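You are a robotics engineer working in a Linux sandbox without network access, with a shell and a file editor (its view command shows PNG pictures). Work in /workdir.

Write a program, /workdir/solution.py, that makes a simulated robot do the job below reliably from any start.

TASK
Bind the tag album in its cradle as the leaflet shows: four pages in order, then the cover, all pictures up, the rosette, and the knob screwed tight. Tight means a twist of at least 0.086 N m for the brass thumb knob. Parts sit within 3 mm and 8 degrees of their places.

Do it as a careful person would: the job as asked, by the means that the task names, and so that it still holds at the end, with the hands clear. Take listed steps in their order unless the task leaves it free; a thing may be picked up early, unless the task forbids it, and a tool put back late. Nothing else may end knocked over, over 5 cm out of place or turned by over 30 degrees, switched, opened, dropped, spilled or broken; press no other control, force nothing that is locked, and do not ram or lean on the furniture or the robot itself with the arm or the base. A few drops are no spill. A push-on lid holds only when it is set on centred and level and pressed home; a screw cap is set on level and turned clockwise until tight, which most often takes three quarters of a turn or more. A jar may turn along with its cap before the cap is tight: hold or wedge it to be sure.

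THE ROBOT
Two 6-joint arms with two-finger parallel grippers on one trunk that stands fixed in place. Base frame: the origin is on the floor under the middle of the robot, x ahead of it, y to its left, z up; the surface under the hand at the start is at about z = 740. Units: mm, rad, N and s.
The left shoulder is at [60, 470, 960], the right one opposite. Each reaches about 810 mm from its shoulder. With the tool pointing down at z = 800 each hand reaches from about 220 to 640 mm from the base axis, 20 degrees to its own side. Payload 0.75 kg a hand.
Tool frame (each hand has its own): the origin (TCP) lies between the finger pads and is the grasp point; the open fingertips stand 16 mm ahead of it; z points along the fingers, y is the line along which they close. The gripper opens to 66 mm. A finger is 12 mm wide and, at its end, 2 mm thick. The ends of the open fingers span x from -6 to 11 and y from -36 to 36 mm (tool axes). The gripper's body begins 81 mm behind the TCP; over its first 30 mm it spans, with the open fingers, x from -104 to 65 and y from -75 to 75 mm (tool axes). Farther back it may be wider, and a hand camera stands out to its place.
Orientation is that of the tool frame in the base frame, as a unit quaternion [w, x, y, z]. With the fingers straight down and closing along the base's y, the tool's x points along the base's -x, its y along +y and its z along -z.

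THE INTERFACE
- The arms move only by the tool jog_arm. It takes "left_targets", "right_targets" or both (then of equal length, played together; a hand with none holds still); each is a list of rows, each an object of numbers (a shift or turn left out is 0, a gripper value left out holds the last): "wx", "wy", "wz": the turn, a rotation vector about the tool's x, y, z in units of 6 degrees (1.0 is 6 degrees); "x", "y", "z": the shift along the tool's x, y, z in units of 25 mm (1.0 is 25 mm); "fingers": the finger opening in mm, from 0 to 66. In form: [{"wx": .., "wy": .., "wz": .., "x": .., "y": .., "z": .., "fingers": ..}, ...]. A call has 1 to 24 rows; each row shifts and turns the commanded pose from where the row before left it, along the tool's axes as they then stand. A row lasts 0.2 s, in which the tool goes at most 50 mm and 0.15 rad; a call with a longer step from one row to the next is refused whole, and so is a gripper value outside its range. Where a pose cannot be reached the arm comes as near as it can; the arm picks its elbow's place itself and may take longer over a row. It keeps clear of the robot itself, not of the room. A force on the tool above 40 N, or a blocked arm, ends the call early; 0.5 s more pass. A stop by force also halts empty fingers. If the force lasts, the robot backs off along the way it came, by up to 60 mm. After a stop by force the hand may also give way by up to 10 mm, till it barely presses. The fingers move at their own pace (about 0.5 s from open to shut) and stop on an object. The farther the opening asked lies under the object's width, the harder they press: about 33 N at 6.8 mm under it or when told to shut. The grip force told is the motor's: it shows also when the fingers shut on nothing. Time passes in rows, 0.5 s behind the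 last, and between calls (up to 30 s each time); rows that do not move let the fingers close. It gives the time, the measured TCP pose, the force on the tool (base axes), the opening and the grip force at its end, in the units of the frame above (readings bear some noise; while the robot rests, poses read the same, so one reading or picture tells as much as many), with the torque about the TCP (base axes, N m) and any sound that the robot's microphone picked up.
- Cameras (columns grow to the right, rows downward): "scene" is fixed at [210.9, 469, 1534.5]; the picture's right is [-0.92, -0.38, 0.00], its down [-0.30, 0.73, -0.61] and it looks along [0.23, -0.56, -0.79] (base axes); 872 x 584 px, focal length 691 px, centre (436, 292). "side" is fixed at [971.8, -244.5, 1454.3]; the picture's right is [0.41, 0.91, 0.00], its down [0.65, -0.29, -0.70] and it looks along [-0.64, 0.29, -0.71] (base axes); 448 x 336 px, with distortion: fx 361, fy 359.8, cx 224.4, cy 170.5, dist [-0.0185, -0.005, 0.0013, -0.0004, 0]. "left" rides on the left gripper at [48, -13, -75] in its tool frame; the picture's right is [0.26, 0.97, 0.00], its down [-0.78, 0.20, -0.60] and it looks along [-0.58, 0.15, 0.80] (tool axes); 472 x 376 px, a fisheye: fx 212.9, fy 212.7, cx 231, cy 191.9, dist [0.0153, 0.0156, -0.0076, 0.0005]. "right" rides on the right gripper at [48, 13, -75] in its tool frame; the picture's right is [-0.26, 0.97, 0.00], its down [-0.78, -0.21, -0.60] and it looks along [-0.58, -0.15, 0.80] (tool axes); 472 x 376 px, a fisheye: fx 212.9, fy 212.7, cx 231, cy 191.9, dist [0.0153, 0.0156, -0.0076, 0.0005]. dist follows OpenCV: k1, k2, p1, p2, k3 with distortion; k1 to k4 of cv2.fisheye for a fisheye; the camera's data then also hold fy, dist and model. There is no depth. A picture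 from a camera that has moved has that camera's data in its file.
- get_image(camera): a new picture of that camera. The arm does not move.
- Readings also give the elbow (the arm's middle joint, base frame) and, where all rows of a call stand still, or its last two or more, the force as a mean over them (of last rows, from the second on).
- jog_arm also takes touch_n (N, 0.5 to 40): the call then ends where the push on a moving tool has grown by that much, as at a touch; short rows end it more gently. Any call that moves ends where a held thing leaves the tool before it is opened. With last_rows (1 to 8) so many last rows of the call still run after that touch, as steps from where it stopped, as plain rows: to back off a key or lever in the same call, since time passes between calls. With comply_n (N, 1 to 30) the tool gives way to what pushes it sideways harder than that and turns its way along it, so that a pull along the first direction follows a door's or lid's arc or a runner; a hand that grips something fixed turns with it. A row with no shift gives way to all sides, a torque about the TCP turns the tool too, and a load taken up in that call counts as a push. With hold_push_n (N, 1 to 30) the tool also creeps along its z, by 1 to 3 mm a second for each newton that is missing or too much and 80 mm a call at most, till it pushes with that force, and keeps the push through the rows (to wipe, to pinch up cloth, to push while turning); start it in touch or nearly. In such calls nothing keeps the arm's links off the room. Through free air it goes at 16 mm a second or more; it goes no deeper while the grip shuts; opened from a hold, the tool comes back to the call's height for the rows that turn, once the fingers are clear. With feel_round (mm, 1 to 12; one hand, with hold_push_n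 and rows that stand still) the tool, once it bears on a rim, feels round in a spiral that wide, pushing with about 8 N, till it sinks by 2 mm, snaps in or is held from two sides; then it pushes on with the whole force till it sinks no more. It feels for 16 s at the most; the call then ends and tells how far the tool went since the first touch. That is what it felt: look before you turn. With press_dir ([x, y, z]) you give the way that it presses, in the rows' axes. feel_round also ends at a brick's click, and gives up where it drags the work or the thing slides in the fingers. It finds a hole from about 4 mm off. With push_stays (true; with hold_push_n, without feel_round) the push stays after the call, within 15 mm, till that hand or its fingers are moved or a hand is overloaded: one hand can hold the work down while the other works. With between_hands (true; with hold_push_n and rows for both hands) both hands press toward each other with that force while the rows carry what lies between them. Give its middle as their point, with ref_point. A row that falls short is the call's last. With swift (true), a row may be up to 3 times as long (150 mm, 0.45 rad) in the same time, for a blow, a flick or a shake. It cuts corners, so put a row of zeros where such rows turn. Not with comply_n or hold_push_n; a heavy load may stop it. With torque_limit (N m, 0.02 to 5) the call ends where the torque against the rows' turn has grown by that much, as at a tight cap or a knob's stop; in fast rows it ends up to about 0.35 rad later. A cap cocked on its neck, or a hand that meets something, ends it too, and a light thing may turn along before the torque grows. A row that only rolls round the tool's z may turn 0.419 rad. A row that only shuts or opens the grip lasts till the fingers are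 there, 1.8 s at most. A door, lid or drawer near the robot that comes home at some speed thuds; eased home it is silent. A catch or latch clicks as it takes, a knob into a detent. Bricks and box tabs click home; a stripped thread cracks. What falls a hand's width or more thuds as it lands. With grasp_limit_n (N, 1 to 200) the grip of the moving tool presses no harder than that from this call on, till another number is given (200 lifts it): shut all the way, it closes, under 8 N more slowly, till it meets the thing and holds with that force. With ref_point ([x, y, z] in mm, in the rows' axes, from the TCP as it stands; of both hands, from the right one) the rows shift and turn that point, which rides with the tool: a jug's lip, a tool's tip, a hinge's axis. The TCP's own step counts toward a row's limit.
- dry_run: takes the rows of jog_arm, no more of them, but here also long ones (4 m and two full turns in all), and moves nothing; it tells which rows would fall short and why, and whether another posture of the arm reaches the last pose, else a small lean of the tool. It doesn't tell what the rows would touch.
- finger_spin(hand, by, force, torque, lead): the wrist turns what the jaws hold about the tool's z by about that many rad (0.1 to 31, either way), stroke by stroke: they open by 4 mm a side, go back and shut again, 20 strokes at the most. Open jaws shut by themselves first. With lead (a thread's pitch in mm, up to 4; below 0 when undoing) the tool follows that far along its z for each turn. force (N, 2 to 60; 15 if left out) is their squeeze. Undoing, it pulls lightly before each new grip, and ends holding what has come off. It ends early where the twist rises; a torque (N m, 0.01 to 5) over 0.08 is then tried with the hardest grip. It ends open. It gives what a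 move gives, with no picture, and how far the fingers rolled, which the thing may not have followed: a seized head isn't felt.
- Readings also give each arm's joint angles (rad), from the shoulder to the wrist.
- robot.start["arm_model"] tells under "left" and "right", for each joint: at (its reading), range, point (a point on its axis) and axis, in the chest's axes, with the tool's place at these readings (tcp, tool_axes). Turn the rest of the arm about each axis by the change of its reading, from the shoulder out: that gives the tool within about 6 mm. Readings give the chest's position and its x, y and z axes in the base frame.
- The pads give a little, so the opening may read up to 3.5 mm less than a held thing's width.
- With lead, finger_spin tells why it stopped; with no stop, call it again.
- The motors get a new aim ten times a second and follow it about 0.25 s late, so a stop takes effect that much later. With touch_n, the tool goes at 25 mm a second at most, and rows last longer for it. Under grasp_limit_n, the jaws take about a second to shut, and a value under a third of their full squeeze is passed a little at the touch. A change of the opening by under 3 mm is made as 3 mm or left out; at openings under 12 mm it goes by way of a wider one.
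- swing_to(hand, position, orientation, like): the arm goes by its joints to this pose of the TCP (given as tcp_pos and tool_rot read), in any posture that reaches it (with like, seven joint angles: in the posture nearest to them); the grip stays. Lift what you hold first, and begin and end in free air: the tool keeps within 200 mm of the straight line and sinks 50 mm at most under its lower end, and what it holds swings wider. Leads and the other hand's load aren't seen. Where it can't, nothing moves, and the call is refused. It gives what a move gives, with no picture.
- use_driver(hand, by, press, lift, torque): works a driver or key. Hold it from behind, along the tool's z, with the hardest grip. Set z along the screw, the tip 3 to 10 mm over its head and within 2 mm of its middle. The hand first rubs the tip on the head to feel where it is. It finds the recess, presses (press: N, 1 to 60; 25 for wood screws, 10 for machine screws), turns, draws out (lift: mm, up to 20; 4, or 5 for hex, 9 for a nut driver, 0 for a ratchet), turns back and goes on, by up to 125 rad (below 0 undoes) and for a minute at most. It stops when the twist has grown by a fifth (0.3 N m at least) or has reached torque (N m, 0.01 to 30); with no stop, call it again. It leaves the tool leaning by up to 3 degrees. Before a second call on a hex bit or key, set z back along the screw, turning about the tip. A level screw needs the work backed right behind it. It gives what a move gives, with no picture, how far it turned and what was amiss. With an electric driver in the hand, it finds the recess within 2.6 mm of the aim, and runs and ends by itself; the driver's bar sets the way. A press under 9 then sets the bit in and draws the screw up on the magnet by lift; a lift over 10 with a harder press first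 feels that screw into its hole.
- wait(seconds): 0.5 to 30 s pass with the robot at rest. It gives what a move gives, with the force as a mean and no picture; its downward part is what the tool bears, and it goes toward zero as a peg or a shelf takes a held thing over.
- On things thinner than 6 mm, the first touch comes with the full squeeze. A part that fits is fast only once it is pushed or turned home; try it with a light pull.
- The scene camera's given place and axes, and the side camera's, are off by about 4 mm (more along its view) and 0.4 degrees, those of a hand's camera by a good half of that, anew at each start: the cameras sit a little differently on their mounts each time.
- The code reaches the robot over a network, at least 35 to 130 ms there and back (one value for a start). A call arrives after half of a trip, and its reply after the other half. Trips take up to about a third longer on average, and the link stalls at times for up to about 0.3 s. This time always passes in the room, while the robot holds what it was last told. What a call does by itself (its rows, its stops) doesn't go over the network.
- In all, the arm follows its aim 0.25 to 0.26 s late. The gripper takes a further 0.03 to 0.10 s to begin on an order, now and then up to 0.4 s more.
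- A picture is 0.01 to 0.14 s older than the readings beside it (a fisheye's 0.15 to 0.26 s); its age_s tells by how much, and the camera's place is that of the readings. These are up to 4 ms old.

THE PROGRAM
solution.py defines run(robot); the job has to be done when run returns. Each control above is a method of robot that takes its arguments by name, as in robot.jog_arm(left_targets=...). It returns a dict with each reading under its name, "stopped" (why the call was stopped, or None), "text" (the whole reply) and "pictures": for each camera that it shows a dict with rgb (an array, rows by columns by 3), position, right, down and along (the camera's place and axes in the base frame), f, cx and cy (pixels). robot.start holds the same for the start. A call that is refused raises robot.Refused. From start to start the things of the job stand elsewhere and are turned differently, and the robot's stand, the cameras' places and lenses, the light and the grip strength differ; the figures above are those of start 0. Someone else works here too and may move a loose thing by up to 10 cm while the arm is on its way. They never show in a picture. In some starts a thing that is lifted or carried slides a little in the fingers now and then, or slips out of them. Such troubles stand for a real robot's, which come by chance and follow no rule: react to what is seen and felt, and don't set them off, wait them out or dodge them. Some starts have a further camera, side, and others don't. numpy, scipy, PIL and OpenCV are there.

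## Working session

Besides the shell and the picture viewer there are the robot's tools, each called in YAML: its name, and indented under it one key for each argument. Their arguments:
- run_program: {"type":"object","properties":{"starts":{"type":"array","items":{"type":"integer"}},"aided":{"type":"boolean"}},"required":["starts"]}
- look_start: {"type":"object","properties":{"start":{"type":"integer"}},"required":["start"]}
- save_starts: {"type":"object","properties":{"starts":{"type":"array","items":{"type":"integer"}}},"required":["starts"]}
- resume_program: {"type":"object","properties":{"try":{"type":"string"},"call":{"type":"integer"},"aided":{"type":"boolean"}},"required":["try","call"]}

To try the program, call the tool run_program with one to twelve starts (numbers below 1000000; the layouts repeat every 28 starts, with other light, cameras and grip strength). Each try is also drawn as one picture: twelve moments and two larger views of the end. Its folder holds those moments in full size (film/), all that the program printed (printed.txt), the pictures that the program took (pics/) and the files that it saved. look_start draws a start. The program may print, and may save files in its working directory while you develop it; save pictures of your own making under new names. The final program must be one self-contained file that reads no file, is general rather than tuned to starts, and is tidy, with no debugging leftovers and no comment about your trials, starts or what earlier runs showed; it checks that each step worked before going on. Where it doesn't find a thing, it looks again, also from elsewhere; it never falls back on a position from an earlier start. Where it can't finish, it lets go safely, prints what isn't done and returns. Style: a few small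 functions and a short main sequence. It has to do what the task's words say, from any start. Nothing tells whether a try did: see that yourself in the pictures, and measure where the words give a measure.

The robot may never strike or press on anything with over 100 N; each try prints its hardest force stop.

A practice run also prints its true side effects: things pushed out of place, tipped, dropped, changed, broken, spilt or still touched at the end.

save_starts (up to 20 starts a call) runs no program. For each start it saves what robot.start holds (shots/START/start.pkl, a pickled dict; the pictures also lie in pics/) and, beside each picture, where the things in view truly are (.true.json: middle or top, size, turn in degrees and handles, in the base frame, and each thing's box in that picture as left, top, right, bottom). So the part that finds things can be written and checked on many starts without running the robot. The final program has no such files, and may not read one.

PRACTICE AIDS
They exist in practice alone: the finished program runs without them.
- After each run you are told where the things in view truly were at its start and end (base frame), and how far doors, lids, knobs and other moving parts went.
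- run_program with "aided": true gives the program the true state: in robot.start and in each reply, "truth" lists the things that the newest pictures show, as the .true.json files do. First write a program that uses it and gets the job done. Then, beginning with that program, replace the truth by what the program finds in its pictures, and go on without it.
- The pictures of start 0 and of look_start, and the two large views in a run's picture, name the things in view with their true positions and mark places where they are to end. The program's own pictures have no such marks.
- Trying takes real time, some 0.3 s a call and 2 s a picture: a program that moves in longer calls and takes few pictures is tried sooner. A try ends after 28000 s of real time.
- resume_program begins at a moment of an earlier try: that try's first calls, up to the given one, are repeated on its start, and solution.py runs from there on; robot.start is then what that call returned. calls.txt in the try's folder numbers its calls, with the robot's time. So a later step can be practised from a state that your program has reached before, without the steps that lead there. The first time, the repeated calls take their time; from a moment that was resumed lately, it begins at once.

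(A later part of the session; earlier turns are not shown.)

```bash
cd /workdir; ls; wc -l *.py; cat core.py
```

```text
__pycache__
core.py
dev.py
exp1.py
lib.py
load.py
m1.py
ms.py
pics
runs
shots
solution.py
start0
t1.py
t10.py
t11.py
t12.py
t13.py
t14.py
t2.py
t3.py
t4.py
t5.py
t6.py
t7.py
t8.py
t9.py
v
vis.py
  420 core.py
   30 dev.py
   85 exp1.py
   92 lib.py
   17 load.py
   25 m1.py
   11 ms.py
   28 solution.py
    9 t1.py
   16 t10.py
    8 t11.py
   22 t12.py
   11 t13.py
   14 t14.py
   19 t2.py
   22 t3.py
   36 t4.py
   12 t5.py
   13 t6.py
    9 t7.py
    9 t8.py
   11 t9.py
  116 vis.py
 1035 total
import cv2
import numpy as np
from numpy.linalg import inv, norm
from scipy.ndimage import map_coordinates
from scipy.optimize import least_squares
from scipy.spatial.transform import Rotation

# The kit, in mm. The board's frame lies on the mat under the middle of the cradle, y towards the post.
MAT_Z = 748.0
TAG = np.array([(27, -57.5), (27, 45.5), (15, 57.5), (-15, 57.5), (-27, 45.5), (-27, -57.5)])
HOLE = np.array([0, 44.0, 0])
BACK_TOP, POST_TOP = 15.0, 41.0

JOINTS = [0, 1, 3, 4, 5, 6]
FRICTION = np.array([2.3, 16, 5, 3, 4.5, 3]) / 1000


class Trouble(Exception):
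    """A step did not work out."""


# ---------------------------------------------------------------- geometry

def rot(vector):
    return cv2.Rodrigues(np.asarray(vector, float))[0]


def rotvec(matrix):
    return Rotation.from_matrix(matrix).as_rotvec()


def frame(shift=(0, 0, 0), turn=(0, 0, 0)):
    """A pose from a shift and a rotation vector or matrix."""
    pose = np.eye(4)
    pose[:3, :3] = rot(turn) if np.ndim(turn) == 1 else Rotation.from_matrix(turn).as_matrix()
    pose[:3, 3] = shift
    return pose


def apply(pose, points):
    return np.asarray(points, float) @ pose[:3, :3].T + pose[:3, 3]


def gap(start, end):
    """Shift and turn from one pose to another, in the outer frame."""
    return np.r_[end[:3, 3] - start[:3, 3], rotvec(end[:3, :3] @ start[:3, :3].T)]


def raised(pose, height):
    return frame((0, 0, height)) @ pose


def hand_at(point, heading, tilt=0, at=(0, 0, 0)):
    """Fingers down, the camera's side towards heading and lifted by tilt (degrees), tool point at on point."""
    turn = rot((0, 0, np.radians(heading))) @ rot((np.pi, 0, 0)) @ rot((0, np.radians(tilt), 0))
    return frame(point, turn) @ frame(-np.asarray(at, float))


def line(start, end, step):
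    move = gap(start, end)
    count = int(max(norm(move[:3]) / step, norm(move[3:]) / 0.11)) + 1
    return [frame(start[:3, 3] + move[:3] * k, rot(move[3:] * k) @ start[:3, :3])
            for k in np.arange(1, count + 1) / count]


# ---------------------------------------------------------------- pictures

class View:
    """A picture, its colour channels, and the camera's pose in the base frame."""

    def __init__(self, picture, pose=None):
        self.lens, self.rgb = picture, picture["rgb"].astype(np.float32)
        self.pose = camera_pose(picture) if pose is None else pose
        self.smooth = cv2.GaussianBlur(self.rgb, (0, 0), 0.6)
        red, green, blue = cv2.split(self.smooth)
        total = red + green + blue + 30
        self.purple = 4 * (red + blue - 2 * green) / total
        self.warm = 3 * (red - blue) / total
        self.bright = total / 400
        self.clear = np.pad(np.ones(np.subtract(total.shape, 8), np.float32), 4)

    def pixels(self, pose, points):
        """Where points, given in the frame pose, lie in the picture."""
        x, y, z = np.moveaxis(apply(inv(self.pose) @ pose, points), -1, 0)
        lens, k = self.lens, self.lens.get("dist")
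        if lens.get("model") == "fisheye":
            radius = np.hypot(x, y) + 1e-9
            angle = np.arctan2(radius, z)
            scale = angle * np.polyval([*k[::-1], 1], angle ** 2) / radius
            u, v = x * scale, y * scale
        else:
            u, v = x / z, y / z
            if k is not None:
                square = np.minimum(u * u + v * v, 1.5)
                scale = np.polyval([k[4], k[1], k[0], 1], square) + 2 * k[2] * v + 2 * k[3] * u
                u, v = u * scale + k[3] * square, v * scale + k[2] * square
        return np.stack([lens["f"] * u + lens["cx"], lens.get("fy", lens["f"]) * v + lens["cy"]], -1)

    def flatten(self, images, pose, box, size):
        """Images as seen square onto the xy plane of pose, over box (x0, x1, y0, y1), size mm a pixel."""
        x, y = np.meshgrid(np.arange(*box[:2], size), np.arange(*box[2:], size))
        grid = self.pixels(pose, np.stack([x, y, 0 * x], -1))
        return [self.sample(image, grid) for image in images]

    def hide(self, pose, points):
        """Marks what lies behind a polygon as not to be used."""
        corners = [np.int32(self.pixels(pose, points))]
        cv2.fillPoly(self.clear, corners, 0)
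        cv2.polylines(self.clear, corners, True, 0, 7)

    def shows(self, pose, points):
        return self.sample(self.clear, self.pixels(pose, points)[None])[0] > 0.9

    @staticmethod
    def sample(image, pixels):
        return cv2.remap(image, np.float32(pixels), None, cv2.INTER_LINEAR)

    def eye(self, pose):
        return apply(inv(pose), self.pose[:3, 3])


def camera_pose(picture):
    return frame(picture["position"], np.array([picture["right"], picture["down"], picture["along"]]).T)


def contour(corners, step=3.0):
    """Points along a polyline and the way it runs at each."""
    points, ways = [], []
    for a, b in zip(np.array(corners[:-1], float), np.array(corners[1:], float)):
        count = max(2, int(norm(b - a) / step))
        points += [a + (b - a) * (k + 0.5) / count for k in range(count)]
        ways += [(b - a) / norm(b - a)] * count
    return np.array(points), np.array(ways)


def find_edges(view, pose, outline, reach):
    """Points of an outline, the pixels where its edge is seen near them, and the edge's normals there.

    The edge is sought in the blend of colours that best tells the outline's inside from its outside.
    """
    points, ways = outline
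    at = view.pixels(pose, points)
    along = view.pixels(pose, points + 0.1 * ways) - at
    along /= norm(along, axis=1, keepdims=True)
    across = along[:, ::-1] * (-1, 1)
    steps = np.arange(-reach - 1.5, reach + 1.6, 0.5)
    probes = at[:, None] + steps[:, None] * across[:, None]
    colours = np.mean([view.sample(view.smooth, probes + k * along[:, None]) for k in (-1, 0, 1)], 0) + 30
    inside, outside = colours[:, 0], colours[:, -1]
    near, far = np.log(inside), np.log(outside)
    if reach > 3:
        contrast = np.median(near, 0) - far
        blend = contrast @ inv(np.cov(near.T) + np.cov(far.T) + 0.002 * np.eye(3))
    else:
        contrast, blend = near - far, near - far
    blend /= np.maximum((blend * contrast).sum(1), 0.12 * norm(blend, axis=1))[:, None] + 1e-9
    profile = np.einsum("psc,pc->ps", colours, 2 * blend / (inside + outside))
    fall, steps = profile[:, :-4] - profile[:, 4:], steps[2:-2]
    peaks = (fall[:, 1:-1] >= fall[:, :-2]) & (fall[:, 1:-1] >= fall[:, 2:]) & (fall[:, 1:-1] > 0.25)
    best = np.argmax(peaks * (fall * np.exp(-0.5 * (steps / reach) ** 2))[:, 1:-1], 1) + 1
    a, b, c = (fall[np.arange(len(best)), best + k] for k in (-1, 0, 1))
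    offset = steps[best] + 0.25 * (a - c) / np.minimum(a - 2 * b + c, -1e-9)
    seen = at + offset[:, None] * across
    good = peaks.any(1) & view.shows(pose, points) & (view.sample(view.clear, seen[None])[0] > 0.9)
    return points[good], seen[good], across[good]


def solve_pose(view, pose, points, seen, normals, prior, spread, slack):
    """The pose near prior that puts points on the pixels seen, as measured along normals; and the misses."""
    def misses(trial):
        return ((view.pixels(trial, points) - seen) * normals).sum(1)

    sigma = np.repeat(spread, 3) if len(spread) == 2 else np.array(spread)
    for _ in range(3):
        miss, off = misses(pose), inv(prior) @ pose
        slope = np.stack([(misses(pose @ frame(d[:3], d[3:])) - miss) / 1e-4 for d in np.eye(6) * 1e-4], 1)
        weighted = slope.T / (1 + (miss / slack) ** 2) ** 2
        step = np.linalg.solve(weighted @ slope + np.diag(sigma ** -2.0),
                               -weighted @ miss - np.r_[off[:3, 3], rotvec(off[:3, :3])] / sigma ** 2)
        pose = pose @ frame(step[:3], step[3:])
    return pose, misses(pose)


def fit_outlines(view, prior, outlines, spread=(10, 0.1), reach=8):
    """Fits a thing's outlines to the picture. Gives its pose and the share of them that lies on an edge."""
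    pose = prior
    for width in (*np.geomspace(reach, 3.5, 3), 3, 3, 2, 2):
        edges = zip(*(find_edges(view, pose, outline, width) for outline in outlines))
        pose, miss = solve_pose(view, pose, *map(np.vstack, edges), prior, spread, max(0.6, width - 2))
    shown = view.shows(pose, np.vstack([points for points, _ in outlines]))
    return pose, (abs(miss) < 0.8).sum() / max(shown.sum(), len(shown) / 2)


def tag_outline(height=0.0):
    return contour([(*corner, height) for corner in [*TAG, TAG[0]]])


def circle(radius, centre=(0, 0, 0), count=32):
    angles = np.arange(count) * 2 * np.pi / count
    outward = np.c_[np.cos(angles), np.sin(angles), 0 * angles]
    return centre + radius * outward, np.cross((0, 0, 1), outward)


def match_tag(view, channel, pose, reach, turn):
    """Shifts pose by up to reach and turns it by up to turn degrees in its plane, onto a tag-shaped patch."""
    image, = view.flatten([channel], pose, (-75 - reach, 75 + reach) * 2, 1)
    found = []
    for angle in np.radians(np.arange(-turn, turn + 1, 3)):
        inner = np.zeros((150, 150), np.float32)
        cv2.fillPoly(inner, [np.int32((TAG @ rot((0, 0, angle))[:2, :2].T + 75) * 16)], 1, shift=4)
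        outer = cv2.dilate(inner, np.ones((13, 13))) - inner
        scores = cv2.matchTemplate(image, inner / inner.sum() - outer / outer.sum(), cv2.TM_CCORR)
        _, score, _, (x, y) = cv2.minMaxLoc(scores)
        found.append((score, x - reach, y - reach, angle))
    _, x, y, angle = max(found)
    return pose @ frame((x, y, 0), (0, 0, angle))


def find_back(view, guess):
    """The board's pose by the back cover's outline, from a rough guess."""
    fits = []
    for height in (-14, 0, 14):
        cover = match_tag(view, view.purple, raised(guess, BACK_TOP + height), 35, 9)
        cover, _ = fit_outlines(view, cover, [tag_outline()], (10, 0.01), 8)
        fits.append(fit_outlines(view, cover, [tag_outline()], (10, 0.1), 4))
    cover, share = max(fits, key=lambda fit: fit[1])
    return cover @ frame((0, 0, -BACK_TOP)), share


def finger_outlines(opening, length):
    """The fingers' edges in the tool frame, as the hand's camera sees them, from their tips back by length."""
    outlines = []
    for side in (1, -1):
        front, back = np.array([(8.1, side * opening / 2, 16), (-1.3, side * opening / 2, 16)])
        corners = [front + length * np.array([0.21, side * 0.46, -1]), front,
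                   back, back + length * np.array([-0.33, side * 0.1, -1])]
        outlines.append(contour(corners[::side], 1.2))
    return outlines


class Grain:
    """The grain of the mat round the cradle, by which a hand's camera finds the board."""
    BOX, SIZE, TILE = (-170, 110, -190, 190), 0.6, 36

    def __init__(self, view, board):
        grey, warm, purple = view.flatten([view.rgb.mean(2), view.warm, view.purple], board, self.BOX, self.SIZE)
        warm, purple = (cv2.GaussianBlur(image, (0, 0), 1.5) for image in (warm, purple))
        mat = (warm < -0.08) & (purple < 0.06) & (grey > 25)
        if mat.sum() > 1000:
            mat &= (warm < np.median(warm[mat]) + 0.13) & (abs(purple - np.median(purple[mat])) < 0.1)
        self.mat = cv2.erode(np.float32(mat), np.ones((9, 9)))
        fine, broad = (cv2.GaussianBlur(grey * self.mat, (0, 0), blur)
                       / (cv2.GaussianBlur(self.mat, (0, 0), blur) + 1e-6) for blur in (1, 3.5))
        self.image = np.clip((fine - broad) / (broad + 10), -0.1, 0.1) * self.mat

    def match(self, view, board, reach):
        """Points of the mat and the pixels where view shows them."""
        other, size = Grain(view, board), self.TILE
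        shared = cv2.blur(self.mat * other.mat, (size, size))[size // 2:, size // 2:]
        rows = []
        for y in range(reach, self.image.shape[0] - size - reach, 24):
            for x in range(reach, self.image.shape[1] - size - reach, 24):
                if shared[y, x] < 0.7:
                    continue
                scores = cv2.matchTemplate(self.image[y - reach:y + size + reach, x - reach:x + size + reach],
                                           other.image[y:y + size, x:x + size], cv2.TM_CCOEFF_NORMED)
                _, score, _, (i, j) = cv2.minMaxLoc(scores)
                if score > 0.45 and 0 < min(i, j) and max(i, j) < 2 * reach:
                    a, b, c = np.array([scores[j, i - 1:i + 2], scores[j - 1:j + 2, i]]).T
                    shift = np.array([i, j]) - reach + 0.5 * (a - c) / np.minimum(a - 2 * b + c, -1e-9)
                    rows.append([(x, y), shift + (x, y)])
        if len(rows) < 10:
            raise Trouble("the mat's grain is not in view")
        places = (np.array(rows) + (size - 1) / 2) * self.SIZE + self.BOX[::2]
        places = np.pad(places, ((0, 0), (0, 0), (0, 1)))
        return places[:, 1], view.pixels(board, places[:, 0])

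    def locate(self, view, guess):
        """The board's pose as view shows it."""
        board = guess
        for reach, slacks in ((28, (20, 8, 3, 1)), (4, (1, 0.5))):
            points, seen = self.match(view, board, reach)
            normals = np.repeat(np.eye(2), len(points), 0)
            for slack in slacks:
                board, miss = solve_pose(view, board, np.tile(points, (2, 1)), np.tile(seen, (2, 1)), normals,
                                         guess, (20, 0.2), slack)
        if np.median(abs(miss)) > 0.5:
            raise Trouble("the mat's grain does not match")
        return board


def level_board(view, board, other_view, other_board):
    """Refines the board's pose in view: its tilt from the grain's parallax, the rest from the back cover."""
    for _ in range(2):
        grain = Grain(view, board)
        other_board = grain.locate(other_view, other_board)
        points, seen = grain.match(other_view, other_board, 4)
        rim, rim_seen, normals = find_edges(view, board, tag_outline(BACK_TOP), 3)

        def misses(x):
            change = frame(x[:3], x[3:6] / 100)
            eye, rays = view.eye(board @ change), apply(inv(change), points)
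            ground = eye + (rays - eye) * (eye[2] / (eye[2] - rays[:, 2:]))
            parallax = other_view.pixels(other_board @ frame(x[6:9], x[9:] / 100), ground) - seen
            return np.r_[3 * parallax.ravel(), ((view.pixels(board @ change, rim) - rim_seen) * normals).sum(1)]

        x = least_squares(misses, np.zeros(12), loss="cauchy", f_scale=0.5).x
        board, other_board = board @ frame(x[:3], x[3:6] / 100), other_board @ frame(x[6:9], x[9:] / 100)
    return board


# ---------------------------------------------------------------- arms

class Arm:
    """One arm. Its poses are those of the links: the motors' readings plus offsets that its camera has shown."""

    def __init__(self, robot, side):
        self.robot, self.side = robot, side
        model, chest = robot.start["arm_model"][side], np.array(robot.start["chest position"])
        self.zero, self.limits, points, axes = (np.array(model[key], float)[JOINTS]
                                                for key in ("at", "range", "point", "axis"))
        self.points, self.axes = points + chest, axes / norm(axes, axis=1, keepdims=True)
        self.tool = frame(model["tcp"] + chest, np.array(model["tool_axes"]).T)
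        self.offset, self.droop, self.way = np.zeros((3, 6))
        self.read(robot.start)
        self.command = self.forward(self.motors)[0]
        self.mount = inv(self.command) @ camera_pose(robot.start["pictures"][side])

    def forward(self, joints):
        """The tool's pose and the Jacobian."""
        pose, points, axes = np.eye(4), [], []
        for point, axis, angle in zip(self.points, self.axes, joints - self.zero):
            points.append(apply(pose, point))
            axes.append(pose[:3, :3] @ axis)
            turn = rot(axis * angle)
            pose = pose @ np.block([[turn, (point - turn @ point)[:, None]], [np.eye(4)[3]]])
        pose = pose @ self.tool
        return pose, np.vstack([np.cross(axes, pose[:3, 3] - np.array(points)).T, np.array(axes).T])

    def inverse(self, goal, joints):
        weight = np.repeat([1, 200], 3)
        for _ in range(40):
            pose, slope = self.forward(joints)
            miss, slope = gap(pose, goal) * weight, slope * weight[:, None]
            if norm(miss) < 0.01:
                return joints
            step = np.linalg.solve(slope.T @ slope + 4 * np.eye(6), slope.T @ miss)
            joints = np.clip(joints + step * min(1, 0.3 / abs(step).max()), *(self.limits.T + self.offset))
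        raise Trouble(f"the {self.side} arm cannot reach there")

    def read(self, reply):
        """Takes in a reply; the joint and pose readings are merged, as both are noisy."""
        self.reply = reply
        self.opening = reply[self.side + "_gripper_width"]
        joints = np.array(reply[self.side + "_joint angles"])[JOINTS]
        turn = Rotation.from_quat(np.roll(reply[self.side + "_tool_rot"], -1)).as_rotvec()
        pose, slope = self.forward(joints)
        weight = 1 / np.repeat([0.12, 0.001], 3)
        slope, miss = slope * weight[:, None], gap(pose, frame(reply[self.side + "_tcp_pos"], turn)) * weight
        self.motors = joints + np.linalg.solve(slope.T @ slope + np.eye(6) / 0.0006 ** 2, slope.T @ miss)

    @property
    def pose(self):
        return self.forward(self.motors + self.offset)[0]

    def jog(self, poses, fingers=None, **options):
        """Sends commanded poses as rows."""
        rows = []
        for pose in poses:
            for part in line(self.command, pose, 48) if norm(gap(self.command, pose)[:3]) > 48 or norm(gap(self.command, pose)[3:]) > 0.145 else [pose]:
                step, self.command = inv(self.command) @ part, part
                values = np.r_[step[:3, 3] / 25, np.degrees(rotvec(step[:3, :3])) / 6]
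                rows.append(dict(zip(("x", "y", "z", "wx", "wy", "wz"), values.tolist())))
        if fingers is not None:
            rows[0]["fingers"] = float(fingers)
        for first in range(0, len(rows), 24):
            self.read(self.robot.jog_arm(**{self.side + "_targets": rows[first:first + 24]}, **options))
            if self.reply["stopped"]:
                self.command = self.forward(self.motors)[0]
                raise Trouble(self.reply["stopped"])

    def move(self, *goals, step=30, fingers=None, **options):
        """Moves along straight lines, aiming each joint beyond its goal by its friction and droop."""
        pose, joints, aims = self.pose, self.motors + self.offset, []
        begin = joints
        for goal in goals:
            for pose in line(pose, goal, step):
                before, joints = joints, self.inverse(pose, joints)
                self.way = np.where(abs(joints - before) > 0.0005, np.sign(joints - before), self.way)
                aims.append(joints - self.offset + self.droop + self.way * FRICTION)
        self.jog([self.forward(aim)[0] for aim in aims + aims[-1:]], fingers, **options)
        trust = 0.9 if norm(joints - begin) > 0.1 else 0.6
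        self.droop += trust * (joints - self.offset - self.motors)

    def settle(self, goal, tolerance=1.0, tries=5):
        for _ in range(tries):
            self.move(goal, step=8)
            if norm(gap(self.pose, goal)[:3]) < tolerance:
                return

    def grip(self, opening, **options):
        self.jog([self.command] * 4, opening, **options)

    def look(self):
        self.jog([self.command])
        picture = self.robot.get_image(camera=self.side)["pictures"][self.side]
        view = View(picture, self.pose @ self.mount)
        for points, _ in finger_outlines(self.opening, 80):
            view.hide(self.pose, points)
        return view

    def learn_mount(self, view):
        """Corrects where the camera sits on the hand, by where it sees the fingertips."""
        tool, share = fit_outlines(view, self.pose, finger_outlines(self.opening, 22), (3, 0.001), 14)
        self.mount = inv(tool) @ view.pose
        return share

    def learn_offsets(self, seen, true):
        """Corrects the joints' offsets so that a thing seen at one pose comes to lie at its true pose."""
        self.offset = self.inverse(true @ inv(seen) @ self.pose, self.motors + self.offset) - self.motors
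```

```bash
cd /workdir; cat exp1.py; echo ------; cat dev.py; echo ------; cat solution.py; echo -----; cat load.py; echo ----; cat ms.py; echo ----; cat t12.py
```

```text
from dev import *
RED,GRN=(255,0,0),(0,255,0)
def petals():
    P,W=circle(3.7,(8.9,0,0),20); k=[-3,-2,-1,0,1,2,3]
    return [np.vstack([apply(frame(turn=(0,0,i*np.pi/4)),X[k]) for i in range(8)]) for X in(P,W)]
class Part:
    def __init__(s,name,home,thick,outl,hole,width,ch='bright',pinch=(3,0,11),depth=1.2,tilt=20,pitch=0):
        s.__dict__.update(locals())
TO=[tag_outline(),circle(8.25,HOLE)]
def tagp(n,xy,th=2.5,ch='bright'): return Part(n,(*xy,10+th),th,TO,HOLE,54,ch,pitch=3)
PARTS=[tagp('pink',(-105,-190)),tagp('green',(70,190)),tagp('blue',(30,-190)),tagp('yellow',(-130,190)),tagp('cover',(-30,190),2.8,'purple'),
 Part('rosette',(-100,-60,12),2,[petals(),circle(2.65,count=12)],np.zeros(3),25)]
KNOB=Part('knob',None,11,[circle(9.1),circle(2.65,count=16)],np.zeros(3),18,pinch=(1,0,12),depth=3,tilt=0)
def pts(p): return np.vstack([o[0] for o in p.outl])
def calibrate(arm,board):
    h=90 if arm.side=='right' else -90
    arm.move(board@hand_at((0,-h/4,105),h,20))
    a=arm.look()
    seen,share=find_back(a,board)
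    mark(a,(seen,tag_outline(BACK_TOP)[0],RED),(seen,post(),GRN)); log('A',six(seen,board),share)
    arm.learn_offsets(seen,board)
    arm.move(board@hand_at((0,0,65),h,20))
    b=arm.look()
    s2,share=find_back(b,board); assert share>.7
    s3=level_board(b,s2,a,seen)
    mark(b,(s3,tag_outline(BACK_TOP)[0],RED),(s3,post(),GRN)); log('B',six(s2,board),share,'level',six(s3,s2))
    arm.grain=Grain(b,s3); arm.learn_offsets(s3,board); arm.board=board; log('offs',arm.offset*1000)
def match_disc(v,pose,r,reach):
    im,=v.flatten([np.minimum(v.warm,.1)],pose,(-25-reach,25+reach)*2,.5)
    y,x=np.mgrid[-25:25:.5,-25:25:.5]; d=np.hypot(x,y); a=np.float32((d<r)&(d>3)); b=np.float32((d>r+1)&(d<r+7))
    _,_,_,(i,j)=cv2.minMaxLoc(cv2.matchTemplate(im,a/a.sum()-b/b.sum(),cv2.TM_CCORR)); return pose@frame((i/2-reach,j/2-reach,0))
def pick(arm,p,force,h=None):
    h=h or (90 if arm.side=='right' else -90); guess=arm.board@frame(p.home); tag=p.width==54
    grasp=hand_at((0,0,-p.depth),h,p.tilt,p.pinch)
    arm.move(raised(guess@grasp,65),raised(guess@grasp,30),fingers=min(66,p.width+16))
    v=arm.look()
    if tag: t=match_tag(v,getattr(v,p.ch),guess,15,9); sp=(10,.03)
    else: arm.board=arm.grain.locate(v,arm.board); guess=arm.board@frame(p.home); t=match_disc(v,guess,p.width/2,12); sp=(5,5,.1,.001,.001,.1 if p.thick<5 else .001)
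    t,share=fit_outlines(v,t,p.outl,sp,5); log('hover',v.n,six(t,guess),share); mark(v,(t,pts(p),RED))
    arm.move(raised(t@grasp,10),step=10)
    v=arm.look()
    if not tag: b=arm.grain.locate(v,arm.board); t=b@inv(arm.board)@t; arm.board=b
    t2,share=fit_outlines(v,t,p.outl,sp,6); log('low',six(t2,t),share); t=t2; mark(v,(t,pts(p),RED))
    arm.settle(t@grasp,1.3); log(' at0',gap(t@grasp,arm.pose)[:3])
    arm.grip(0,grasp_limit_n=force); arm.grip(0); log('grip',arm.opening,arm.reply[arm.side+'_grip_force'])
    if not tag:
        v=arm.look(); b=arm.grain.locate(v,arm.board); t=b@inv(arm.board)@t; arm.board=b
        t2,share=fit_outlines(v,t,p.outl,sp,8); log('shut',six(t2,t),share); t=t2; mark(v,(t,pts(p),RED))
    held=inv(arm.pose)@t
    arm.move(raised(arm.pose,45),step=15)
    v=arm.look(); t2,share=fit_outlines(v,arm.pose@held,p.outl,(5,.1) if tag else (3,3,.3,.05,.05,.1),8); log('held',v.n,six(t2,arm.pose@held),share,arm.opening); mark(v,(t2,pts(p),RED))
    return inv(arm.pose)@t2
def place(arm,p,held,stack,release=True):
    tag=p.width==54; under=p.hole-(0,0,p.thick)
    def check(name):
        nonlocal held
        v=arm.look(); b=arm.grain.locate(v,arm.board); t,share=fit_outlines(v,arm.pose@held,p.outl,(3,.1) if tag else (3,3,.3,.05,.05,.1),6)
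        log(name,v.n,'slid',six(t,arm.pose@held),share,'hole',apply(inv(b)@t,under)-HOLE,'ang',six(t,b)[3:])
        mark(v,(t,pts(p),RED),(b,post(),GRN)); arm.board=b; held=inv(arm.pose)@t
    goal=lambda z:arm.board@frame(HOLE+(0,0,z),(-np.radians(p.pitch),0,0))@frame(-under)@inv(held)
    err=lambda:apply(inv(arm.board)@arm.pose@held,under)-HOLE
    arm.move(goal(POST_TOP+18)); check('hi')
    arm.move(goal(POST_TOP+9),step=8)
    arm.move(goal(POST_TOP+5),step=8); check('lo'); tr=[]
    for i in range(12):
        arm.move(goal(err()[2]-2),step=8); tr.append(err())
        if err()[2]<POST_TOP-5: break
    log('  ',*tr); check('in'); tr=[]
    low=stack+(4 if tag else 6 if p.thick<5 else 0.5)
    for i in range(10):
        if err()[2]<low+1: break
        arm.move(goal(max(low,err()[2]-5)),step=4); tr.append(err())
    log('  ',*tr); check('down')
    if not release: return
    arm.grip(min(66,p.width+10))
    arm.move(raised(arm.pose,40),step=10)
    v=arm.look(); b=arm.grain.locate(v,arm.board); seat=b@frame(HOLE+(0,0,stack)-under); t,share=fit_outlines(v,seat,p.outl,(5,.1),8); arm.board=b
    log('END',v.n,six(t,seat),share); mark(v,(t,pts(p),RED),(b,post(),GRN))
    if tag and six(t,seat)[2]>1:
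        h=90 if arm.side=='right' else -90; G=hand_at((0,20,stack+p.thick),h,20,(-1.3,0,16))
        arm.move(raised(b@G,15),fingers=24)
        for z in (8,4,0,-3): arm.move(raised(b@G,z),step=5); log('  press',z,gap(b@G,arm.pose)[:3],arm.reply[arm.side+'_force'])
        arm.move(raised(b@hand_at((0,0,stack),h,20,p.pinch),45),step=15,fingers=66)
        v=arm.look(); b=arm.grain.locate(v,arm.board); seat=b@frame(HOLE+(0,0,stack)-under); t,share=fit_outlines(v,seat,p.outl,(5,.1),8); arm.board=b
        log('END2',v.n,six(t,seat),share); mark(v,(t,pts(p),RED),(b,post(),GRN))
------
import core, pickle, numpy as np, cv2
from core import *
np.set_printoptions(precision=1,suppress=True,linewidth=200)
LOG=None; N=[0]; LAST=[None]
def log(*a):
    global LOG
    if LOG is None: LOG=open('log.txt','w')
    print(*[f'{x:.2f}' if isinstance(x,(float,np.floating)) else x for x in a],file=LOG,flush=True)
def six(p,ref=None):
    g=gap(np.eye(4),p if ref is None else inv(ref)@p); return np.r_[g[:3],np.degrees(g[3:])]
_look=Arm.look
def look(s):
    v=_look(s); N[0]+=1; v.n=N[0]; LAST[0]=v
    pickle.dump(dict(pic=v.lens,pose=v.pose,tool=s.pose,opening=s.opening,side=s.side),open(f'v{v.n:03d}.pkl','wb')); return v
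Arm.look=look
def mark(v,*items):
    im=cv2.resize(v.lens['rgb'],None,fx=3,fy=3,interpolation=cv2.INTER_CUBIC)
    im[cv2.dilate(cv2.Canny(cv2.resize(np.uint8(v.clear*255),None,fx=3,fy=3),50,100),np.ones((2,2)))>0]=(0,90,255)
    for pose,pts,col in items:
        for p in v.pixels(pose,np.atleast_2d(pts)): cv2.circle(im,tuple(np.int32((p+.5)*3*4)),5,col,-1,shift=2)
    cv2.putText(im,str(v.n),(330,100),0,1.5,(255,255,0),3)
    cv2.imwrite(f'm{v.n:03d}.jpg',im[...,::-1])
def ring(c,r,n=12): a=np.arange(n)*2*np.pi/n; return np.array(c)+r*np.c_[np.cos(a),np.sin(a),a*0]
def post(): return np.vstack([ring((0,44,41),1.2,6),ring((31.5,-40,36),2.5,8),ring((-31.5,-40,36),2.5,8)])
def restore(robot,run):
    out=[]
    for d in pickle.load(open(f'/workdir/runs/{run}/arms.pkl','rb')):
        a=Arm.__new__(Arm); a.__dict__.update(d); a.robot=robot; out.append(a)
    return out
def brief(r,side='left'): return [l.replace(side+'_','') for l in r['text'].split('\n') if not l.startswith(('right' if side=='left' else 'left','chest',side+'_elbow',side+'_tool_rot',side+'_mean'))]
------
import sys; sys.path.insert(0,'/workdir')
from exp1 import *
def run(robot):
    L,R=restore(robot,'010_start13')
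    def st(tag): log(tag,'tip',apply(inv(L.board)@L.pose,(0,0,16))-HOLE,'F',L.reply['left_force'],'M',L.reply['left_moment'],L.opening,'q7',L.motors[5],'lag7',1000*gap(L.forward(L.motors)[0],L.command)[5],L.reply['stopped'],[l for l in L.reply['text'].split('\n') if 'sound' in l or 'heard' in l])
    def tru():
        r=robot.get_image(camera='scene'); log('   ',[(t['name'][:5],t['centre'],t['yaw']) for t in r['truth'] if t['name'][:5] in('brass','roset') or 'back' in t['name']])
    L.jog([L.command]); L.jog([L.forward(L.motors)[0]]*3,30); L.droop=np.array([0,-.01,.005,0,-.003,0])
    G=lambda z,h:L.board@hand_at(HOLE+(0,0,z),h,0,(0,0,16))
    L.move(G(50,240),step=5); L.move(G(46,240)); v=L.look(); L.board=L.grain.locate(v,L.board); tru()
    z=39.5
    for i in range(10):
        L.settle(G(z,240),1.2,4); L.grip(0,grasp_limit_n=15); st(f'shut{i}')
        c=L.command
        try: L.jog([raised(c,-k/23)@frame(turn=(0,0,.135*k)) for k in range(1,24)]+[raised(c,-1)@frame(turn=(0,0,.135*23))],torque_limit=.12); stop=False
        except Trouble: stop=True
        st('turned')
        if stop:
            tru()
            for k in range(8): L.jog([L.command@frame(turn=(0,0,.012))]*2); st('creep')
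            tru()
            L.grip(0,grasp_limit_n=200)
            for k in range(6): L.jog([L.command@frame(turn=(0,0,.03))]*2); st('hard')
            tru()
        L.grip(30); tru()
        if stop: break
        c=L.command; L.jog([c@frame(turn=(0,0,-.135*k)) for k in range(1,24)]); z=max(34,z-1)
    L.move(raised(L.pose,40),step=10)
-----
import pickle, json, glob, numpy as np, cv2
def start(i): return pickle.load(open(f'/workdir/shots/{i}/start.pkl','rb'))
def truth(i):
    d={}
    for f in glob.glob(f'/workdir/shots/{i}/pics/*.true.json'):
        for t in json.load(open(f))['things']: d[t['name']]=t
    return d
def save(name,rgb,s=1):
    if s!=1: rgb=cv2.resize(rgb,None,fx=s,fy=s,interpolation=cv2.INTER_CUBIC)
    cv2.imwrite('/workdir/v/'+name,rgb[...,::-1] if rgb.ndim==3 else rgb)
def shot(run,tag): return pickle.load(open(f'/workdir/runs/{run}/{tag}.pkl','rb'))
def sheet(name,ims,cols,s=1):
    ims=[cv2.resize(a,None,fx=s,fy=s,interpolation=cv2.INTER_CUBIC if s>1 else cv2.INTER_AREA) if s!=1 else a for a in ims]
    h=max(a.shape[0] for a in ims);w=max(a.shape[1] for a in ims)
    ims=[np.pad(a,((0,h-a.shape[0]),(0,w-a.shape[1]),(0,0))) for a in ims]
    while len(ims)%cols: ims.append(ims[0]*0)
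    save(name,np.vstack([np.hstack(ims[i:i+cols]) for i in range(0,len(ims),cols)]))
----
import sys,glob,cv2,numpy as np
from load import sheet
run=sys.argv[1]; ns=eval(sys.argv[2]); box=eval(sys.argv[3]) if len(sys.argv)>3 else (300,50,1100,1050); s=float(sys.argv[4]) if len(sys.argv)>4 else .5; cols=int(sys.argv[5]) if len(sys.argv)>5 else 4
ims=[]
for n in ns:
    a=cv2.imread(f'runs/{run}/m{n:03d}.jpg')
    if a is None:
        import pickle
        a=cv2.resize(pickle.load(open(f'runs/{run}/v{n:03d}.pkl','rb'))['pic']['rgb'][...,::-1],None,fx=3,fy=3,interpolation=cv2.INTER_CUBIC)
    a=np.ascontiguousarray(a[box[1]:box[3],box[0]:box[2],::-1]); cv2.putText(a,str(n),(10,int(25/s)),0,.8/s,(255,0,255),int(2/s)); ims.append(a)
sheet('a.png',ims,min(cols,len(ims)),s)
----
from dev import *
import core,glob,sys
from load import truth,shot
def V(f):
    d=pickle.load(open(f,'rb')); v=View(d['pic'],d['pose']); v.tool=d['tool']; v.side=d['side']
    for p,_ in finger_outlines(d['opening'],80): v.hide(v.tool,p)
    return v
if __name__=='__main__':
  rng=np.random.default_rng(0); S=[]
  for run in('007_start7','007_start10','009_start7','009_start10'):
    c=truth(int(run.split('start')[1]))['album back cover']['centre']
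    for n in(1,3): S.append((V(f'runs/{run}/v{n:03d}.pkl'),frame((c[0],c[1],748))))
  for run,t in(('004_start13','l00'),('004_start13','r00'),('004_start8','r00'),('004_start9','r00')):
    c=truth(int(run.split('start')[1]))['album back cover']['centre']
    try: S.append((View(shot(run,t)['pic']),frame((c[0],c[1],748))))
    except Exception: pass
  for v,B in S:
    res=[]
    for k in range(12):
        d=frame(v.pose[:3,3]+rng.normal(0,1,3)*[5,5,7],rng.normal(0,.035,3))@frame(-v.pose[:3,3]); g=d@B
        t,s=find_back(v,g); res.append(np.r_[six(t,B),s])
    res=np.array(res); m=np.median(res,0); print(m,(abs(res-m)[:,3:5].max(1)>1.5).sum(),res[:,6].min().round(2))
```

View /workdir/start0/pics/000_scene.png

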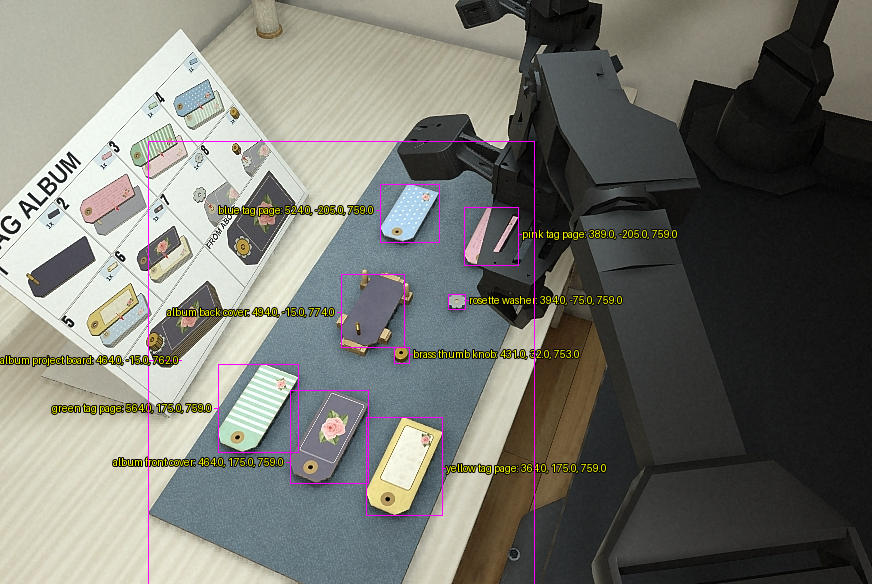

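```bash
cd /workdir; ls runs; cat runs/012_start13/log.txt | cut -c1-260; ls runs/012_start13; cat shots/0/pics/*scene.true.json | head -c 3000
```

```text
002_start0
003_start0
003_start3
004_start13
004_start7
004_start8
004_start9
005_start13
005_start7
006_start7
007_start10
007_start7
008_start10
008_start7
009_start10
009_start7
010_start10
010_start13
011_start13
012_start13
    [('roset', [445.0, 29.0, 777.0], -88.0), ('brass', [445.0, 29.0, 788.0], 92.0), ('album', [444.0, -15.0, 774.0], -91.0)]
shut0 tip [-0.2  0.7 39. ] F [-15.6, 16.0, 0.9] M [-0.25, -0.31, 0.06] 17.80 q7 1.95 lag7 -1.15 None []
turned tip [-0.3  0.1 37.2] F [0.4, -0.4, 2.8] M [-0.09, -0.12, 0.05] 17.40 q7 -1.15 lag7 -5.34 None []
    [('roset', [444.0, 29.0, 777.0], -87.0), ('brass', [444.0, 29.0, 788.0], -81.0), ('album', [444.0, -15.0, 774.0], -90.0)]
shut1 tip [-0.4 -0.5 37.9] F [11.4, -12.8, 0.8] M [0.05, -0.03, 0.01] 17.40 q7 1.95 lag7 -2.48 None []
turned tip [ 1.4 -0.1 40.9] F [15.6, -15.7, -2.6] M [0.24, 0.31, 0.03] 17.40 q7 -1.15 lag7 -7.95 None []
    [('roset', [445.0, 28.0, 778.0], -88.0), ('brass', [444.0, 29.0, 789.0], 101.0), ('album', [444.0, -16.0, 777.0], -91.0)]
shut2 tip [ 0.1 -1.3 38.5] F [-12.2, 13.3, 1.8] M [-0.09, -0.24, 0.01] 17.80 q7 1.95 lag7 -1.04 None []
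turned tip [ 0.9 -1.1 36.7] F [-7.4, 8.3, 1.0] M [-0.19, -0.43, 0.08] 17.80 q7 -1.14 lag7 -7.19 None []
    [('roset', [445.0, 27.0, 778.0], -89.0), ('brass', [445.0, 27.0, 788.0], -81.0), ('album', [444.0, -17.0, 777.0], -92.0)]
shut3 tip [ 2.8 -2.2 41.5] F [13.2, -12.9, 0.6] M [0.16, 0.26, 0.01] 17.80 q7 1.94 lag7 -0.76 None []
turned tip [ 4.7 -1.8 44.6] F [-10.8, 11.1, -4.4] M [-0.15, -0.31, 0.06] 17.40 q7 -1.16 lag7 -8.15 None []
    [('roset', [448.0, 28.0, 778.0], -91.0), ('brass', [448.0, 28.0, 788.0], 99.0), ('album', [445.0, -16.0, 777.0], -94.0)]
shut4 tip [-0.8  1.3 35.8] F [12.5, -13.5, 0.0] M [0.12, 0.04, -0.04] 17.80 q7 1.95 lag7 -3.67 None []
turned tip [-0.9  1.2 36.4] F [3.6, -1.7, 0.2] M [-0.11, -0.25, 0.02] 17.80 q7 -1.15 lag7 -6.63 None []
    [('roset', [443.0, 29.0, 777.0], -88.0), ('brass', [444.0, 29.0, 786.0], -79.0), ('album', [444.0, -15.0, 774.0], -90.0)]
shut5 tip [-0.9 -0.2 35.2] F [4.5, -4.2, -0.5] M [-0.08, -0.21, 0.02] 17.40 q7 1.94 lag7 -1.52 None []
turned tip [-0.5 -1.5 39.5] F [17.4, -18.4, -2.1] M [0.31, 0.2, 0.0] 17.40 q7 -1.15 lag7 -7.77 None []
    [('roset', [444.0, 27.0, 778.0], -88.0), ('brass', [444.0, 27.0, 787.0], 101.0), ('album', [444.0, -17.0, 777.0], -89.0)]
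shut6 tip [-0.2  0.2 31.6] F [-0.7, 0.0, 3.4] M [0.15, 0.05, -0.08] 17.80 q7 1.95 lag7 2.00 None []
turned tip [-1.8 -1.  31.1] F [-2.8, 1.9, 4.4] M [-0.18, -0.22, 0.06] 17.80 q7 -1.15 lag7 -2.73 None []
    [('roset', [443.0, 29.0, 778.0], -87.0), ('brass', [443.0, 29.0, 787.0], -81.0), ('album', [443.0, -15.0, 776.0], -89.0)]
shut7 tip [ 0.4  0.7 37.6] F [-6.9, 7.3, -6.0] M [-0.26, -0.17, 0.03] 17.80 q7 1.95 lag7 2.78 None []
turned tip [ 1.2  1.5 39.3] F [-8.3, 8.2, -5.4] M [-0.27, -0.21, 0.09] 17.80 q7 -1.14 lag7 -12.42 None []
    [('roset', [445.0, 31.0, 780.0], -27.0), ('brass', [445.0, 31.0, 788.0], 102.0), ('album', [444.0, -13.0, 776.0], -91.0)]
shut8 tip [-0.3 -0.5 32.6] F [0.4, -0.5, 2.4] M [0.16, -0.09, 0.0] 17.40 q7 1.95 lag7 -1.60 None []
turned tip [ 2.   2.4 32. ] F [8.8, -6.6, 4.2] M [0.34, 0.06, -0.01] 17.40 q7 -1.15 lag7 -11.78 None []
    [('roset', [444.0, 29.0, 778.0], -53.0), ('brass', [444.0, 29.0, 786.0], -76.0), ('album', [444.0, -15.0, 776.0], -91.0)]
shut9 tip [ 1.  -0.8 34.2] F [17.9, -19.5, -0.4] M [0.25, 0.23, -0.01] 17.80 q7 1.95 lag7 -1.23 None []
turned tip [ 1.2  0.9 35.2] F [-8.6, 8.4, 0.1] M [-0.21, -0.19, 0.16] 17.40 q7 -1.15 lag7 -12.00 None []
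    [('roset', [444.0, 30.0, 778.0], -53.0), ('brass', [444.0, 29.0, 786.0], 101.0), ('album', [444.0, -15.0, 776.0], -91.0)]
calls.txt
film
film.png
log.txt
pics
printed.txt
solution.py
v001.pkl
{"time_s": 0.0, "things": [{"name": "pink tag page", "centre": [389.0, -205.0, 759.0], "size": [115.0, 54.0, 2.0], "yaw": -90.0, "tilt": 0, "foot_top_z": [758.0, 760.0], "box": [464, 207, 518, 265]}, {"name": "green tag page", "centre": [564.0, 175.0, 759.0], "size": [115.0, 54.0, 2.0], "yaw": -90.0, "tilt": 0, "foot_top_z": [758.0, 760.0], "box": [218, 364, 298, 452]}, {"name": "blue tag page", "centre": [524.0, -205.0, 759.0], "size": [115.0, 54.0, 2.0], "yaw": -90.0, "tilt": 0, "foot_top_z": [758.0, 760.0], "box": [380, 184, 439, 242]}, {"name": "yellow tag page", "centre": [364.0, 175.0, 759.0], "size": [115.0, 54.0, 2.0], "yaw": -90.0, "tilt": 0, "foot_top_z": [758.0, 760.0], "box": [366, 417, 442, 515]}, {"name": "album front cover", "centre": [464.0, 175.0, 759.0], "size": [115.0, 54.0, 3.0], "yaw": -90.0, "tilt": 0, "foot_top_z": [758.0, 761.0], "box": [290, 390, 368, 483]}, {"name": "rosette washer", "centre": [394.0, -75.0, 759.0], "size": [25.0, 25.0, 2.0], "yaw": -90.0, "tilt": 0, "foot_top_z": [758.0, 760.0], "box": [448, 294, 465, 309]}, {"name": "brass thumb knob", "centre": [431.0, 32.0, 753.0], "size": [19.0, 18.0, 11.0], "yaw": -152.0, "tilt": 0, "foot_top_z": [748.0, 759.0], "box": [394, 347, 409, 363]}, {"name": "album back cover", "centre": [494.0, -15.0, 774.0], "size": [115.0, 54.0, 29.0], "yaw": -90.0, "tilt": 0, "foot_top_z": [760.0, 789.0], "box": [341, 274, 404, 347]}, {"name": "album project board", "centre": [464.0, -15.0, 762.0], "size": [700.0, 300.0, 44.0], "yaw": -90.0, "tilt": 0, "foot_top_z": [740.0, 784.0], "box": [148, 141, 534, 584]}]}
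```

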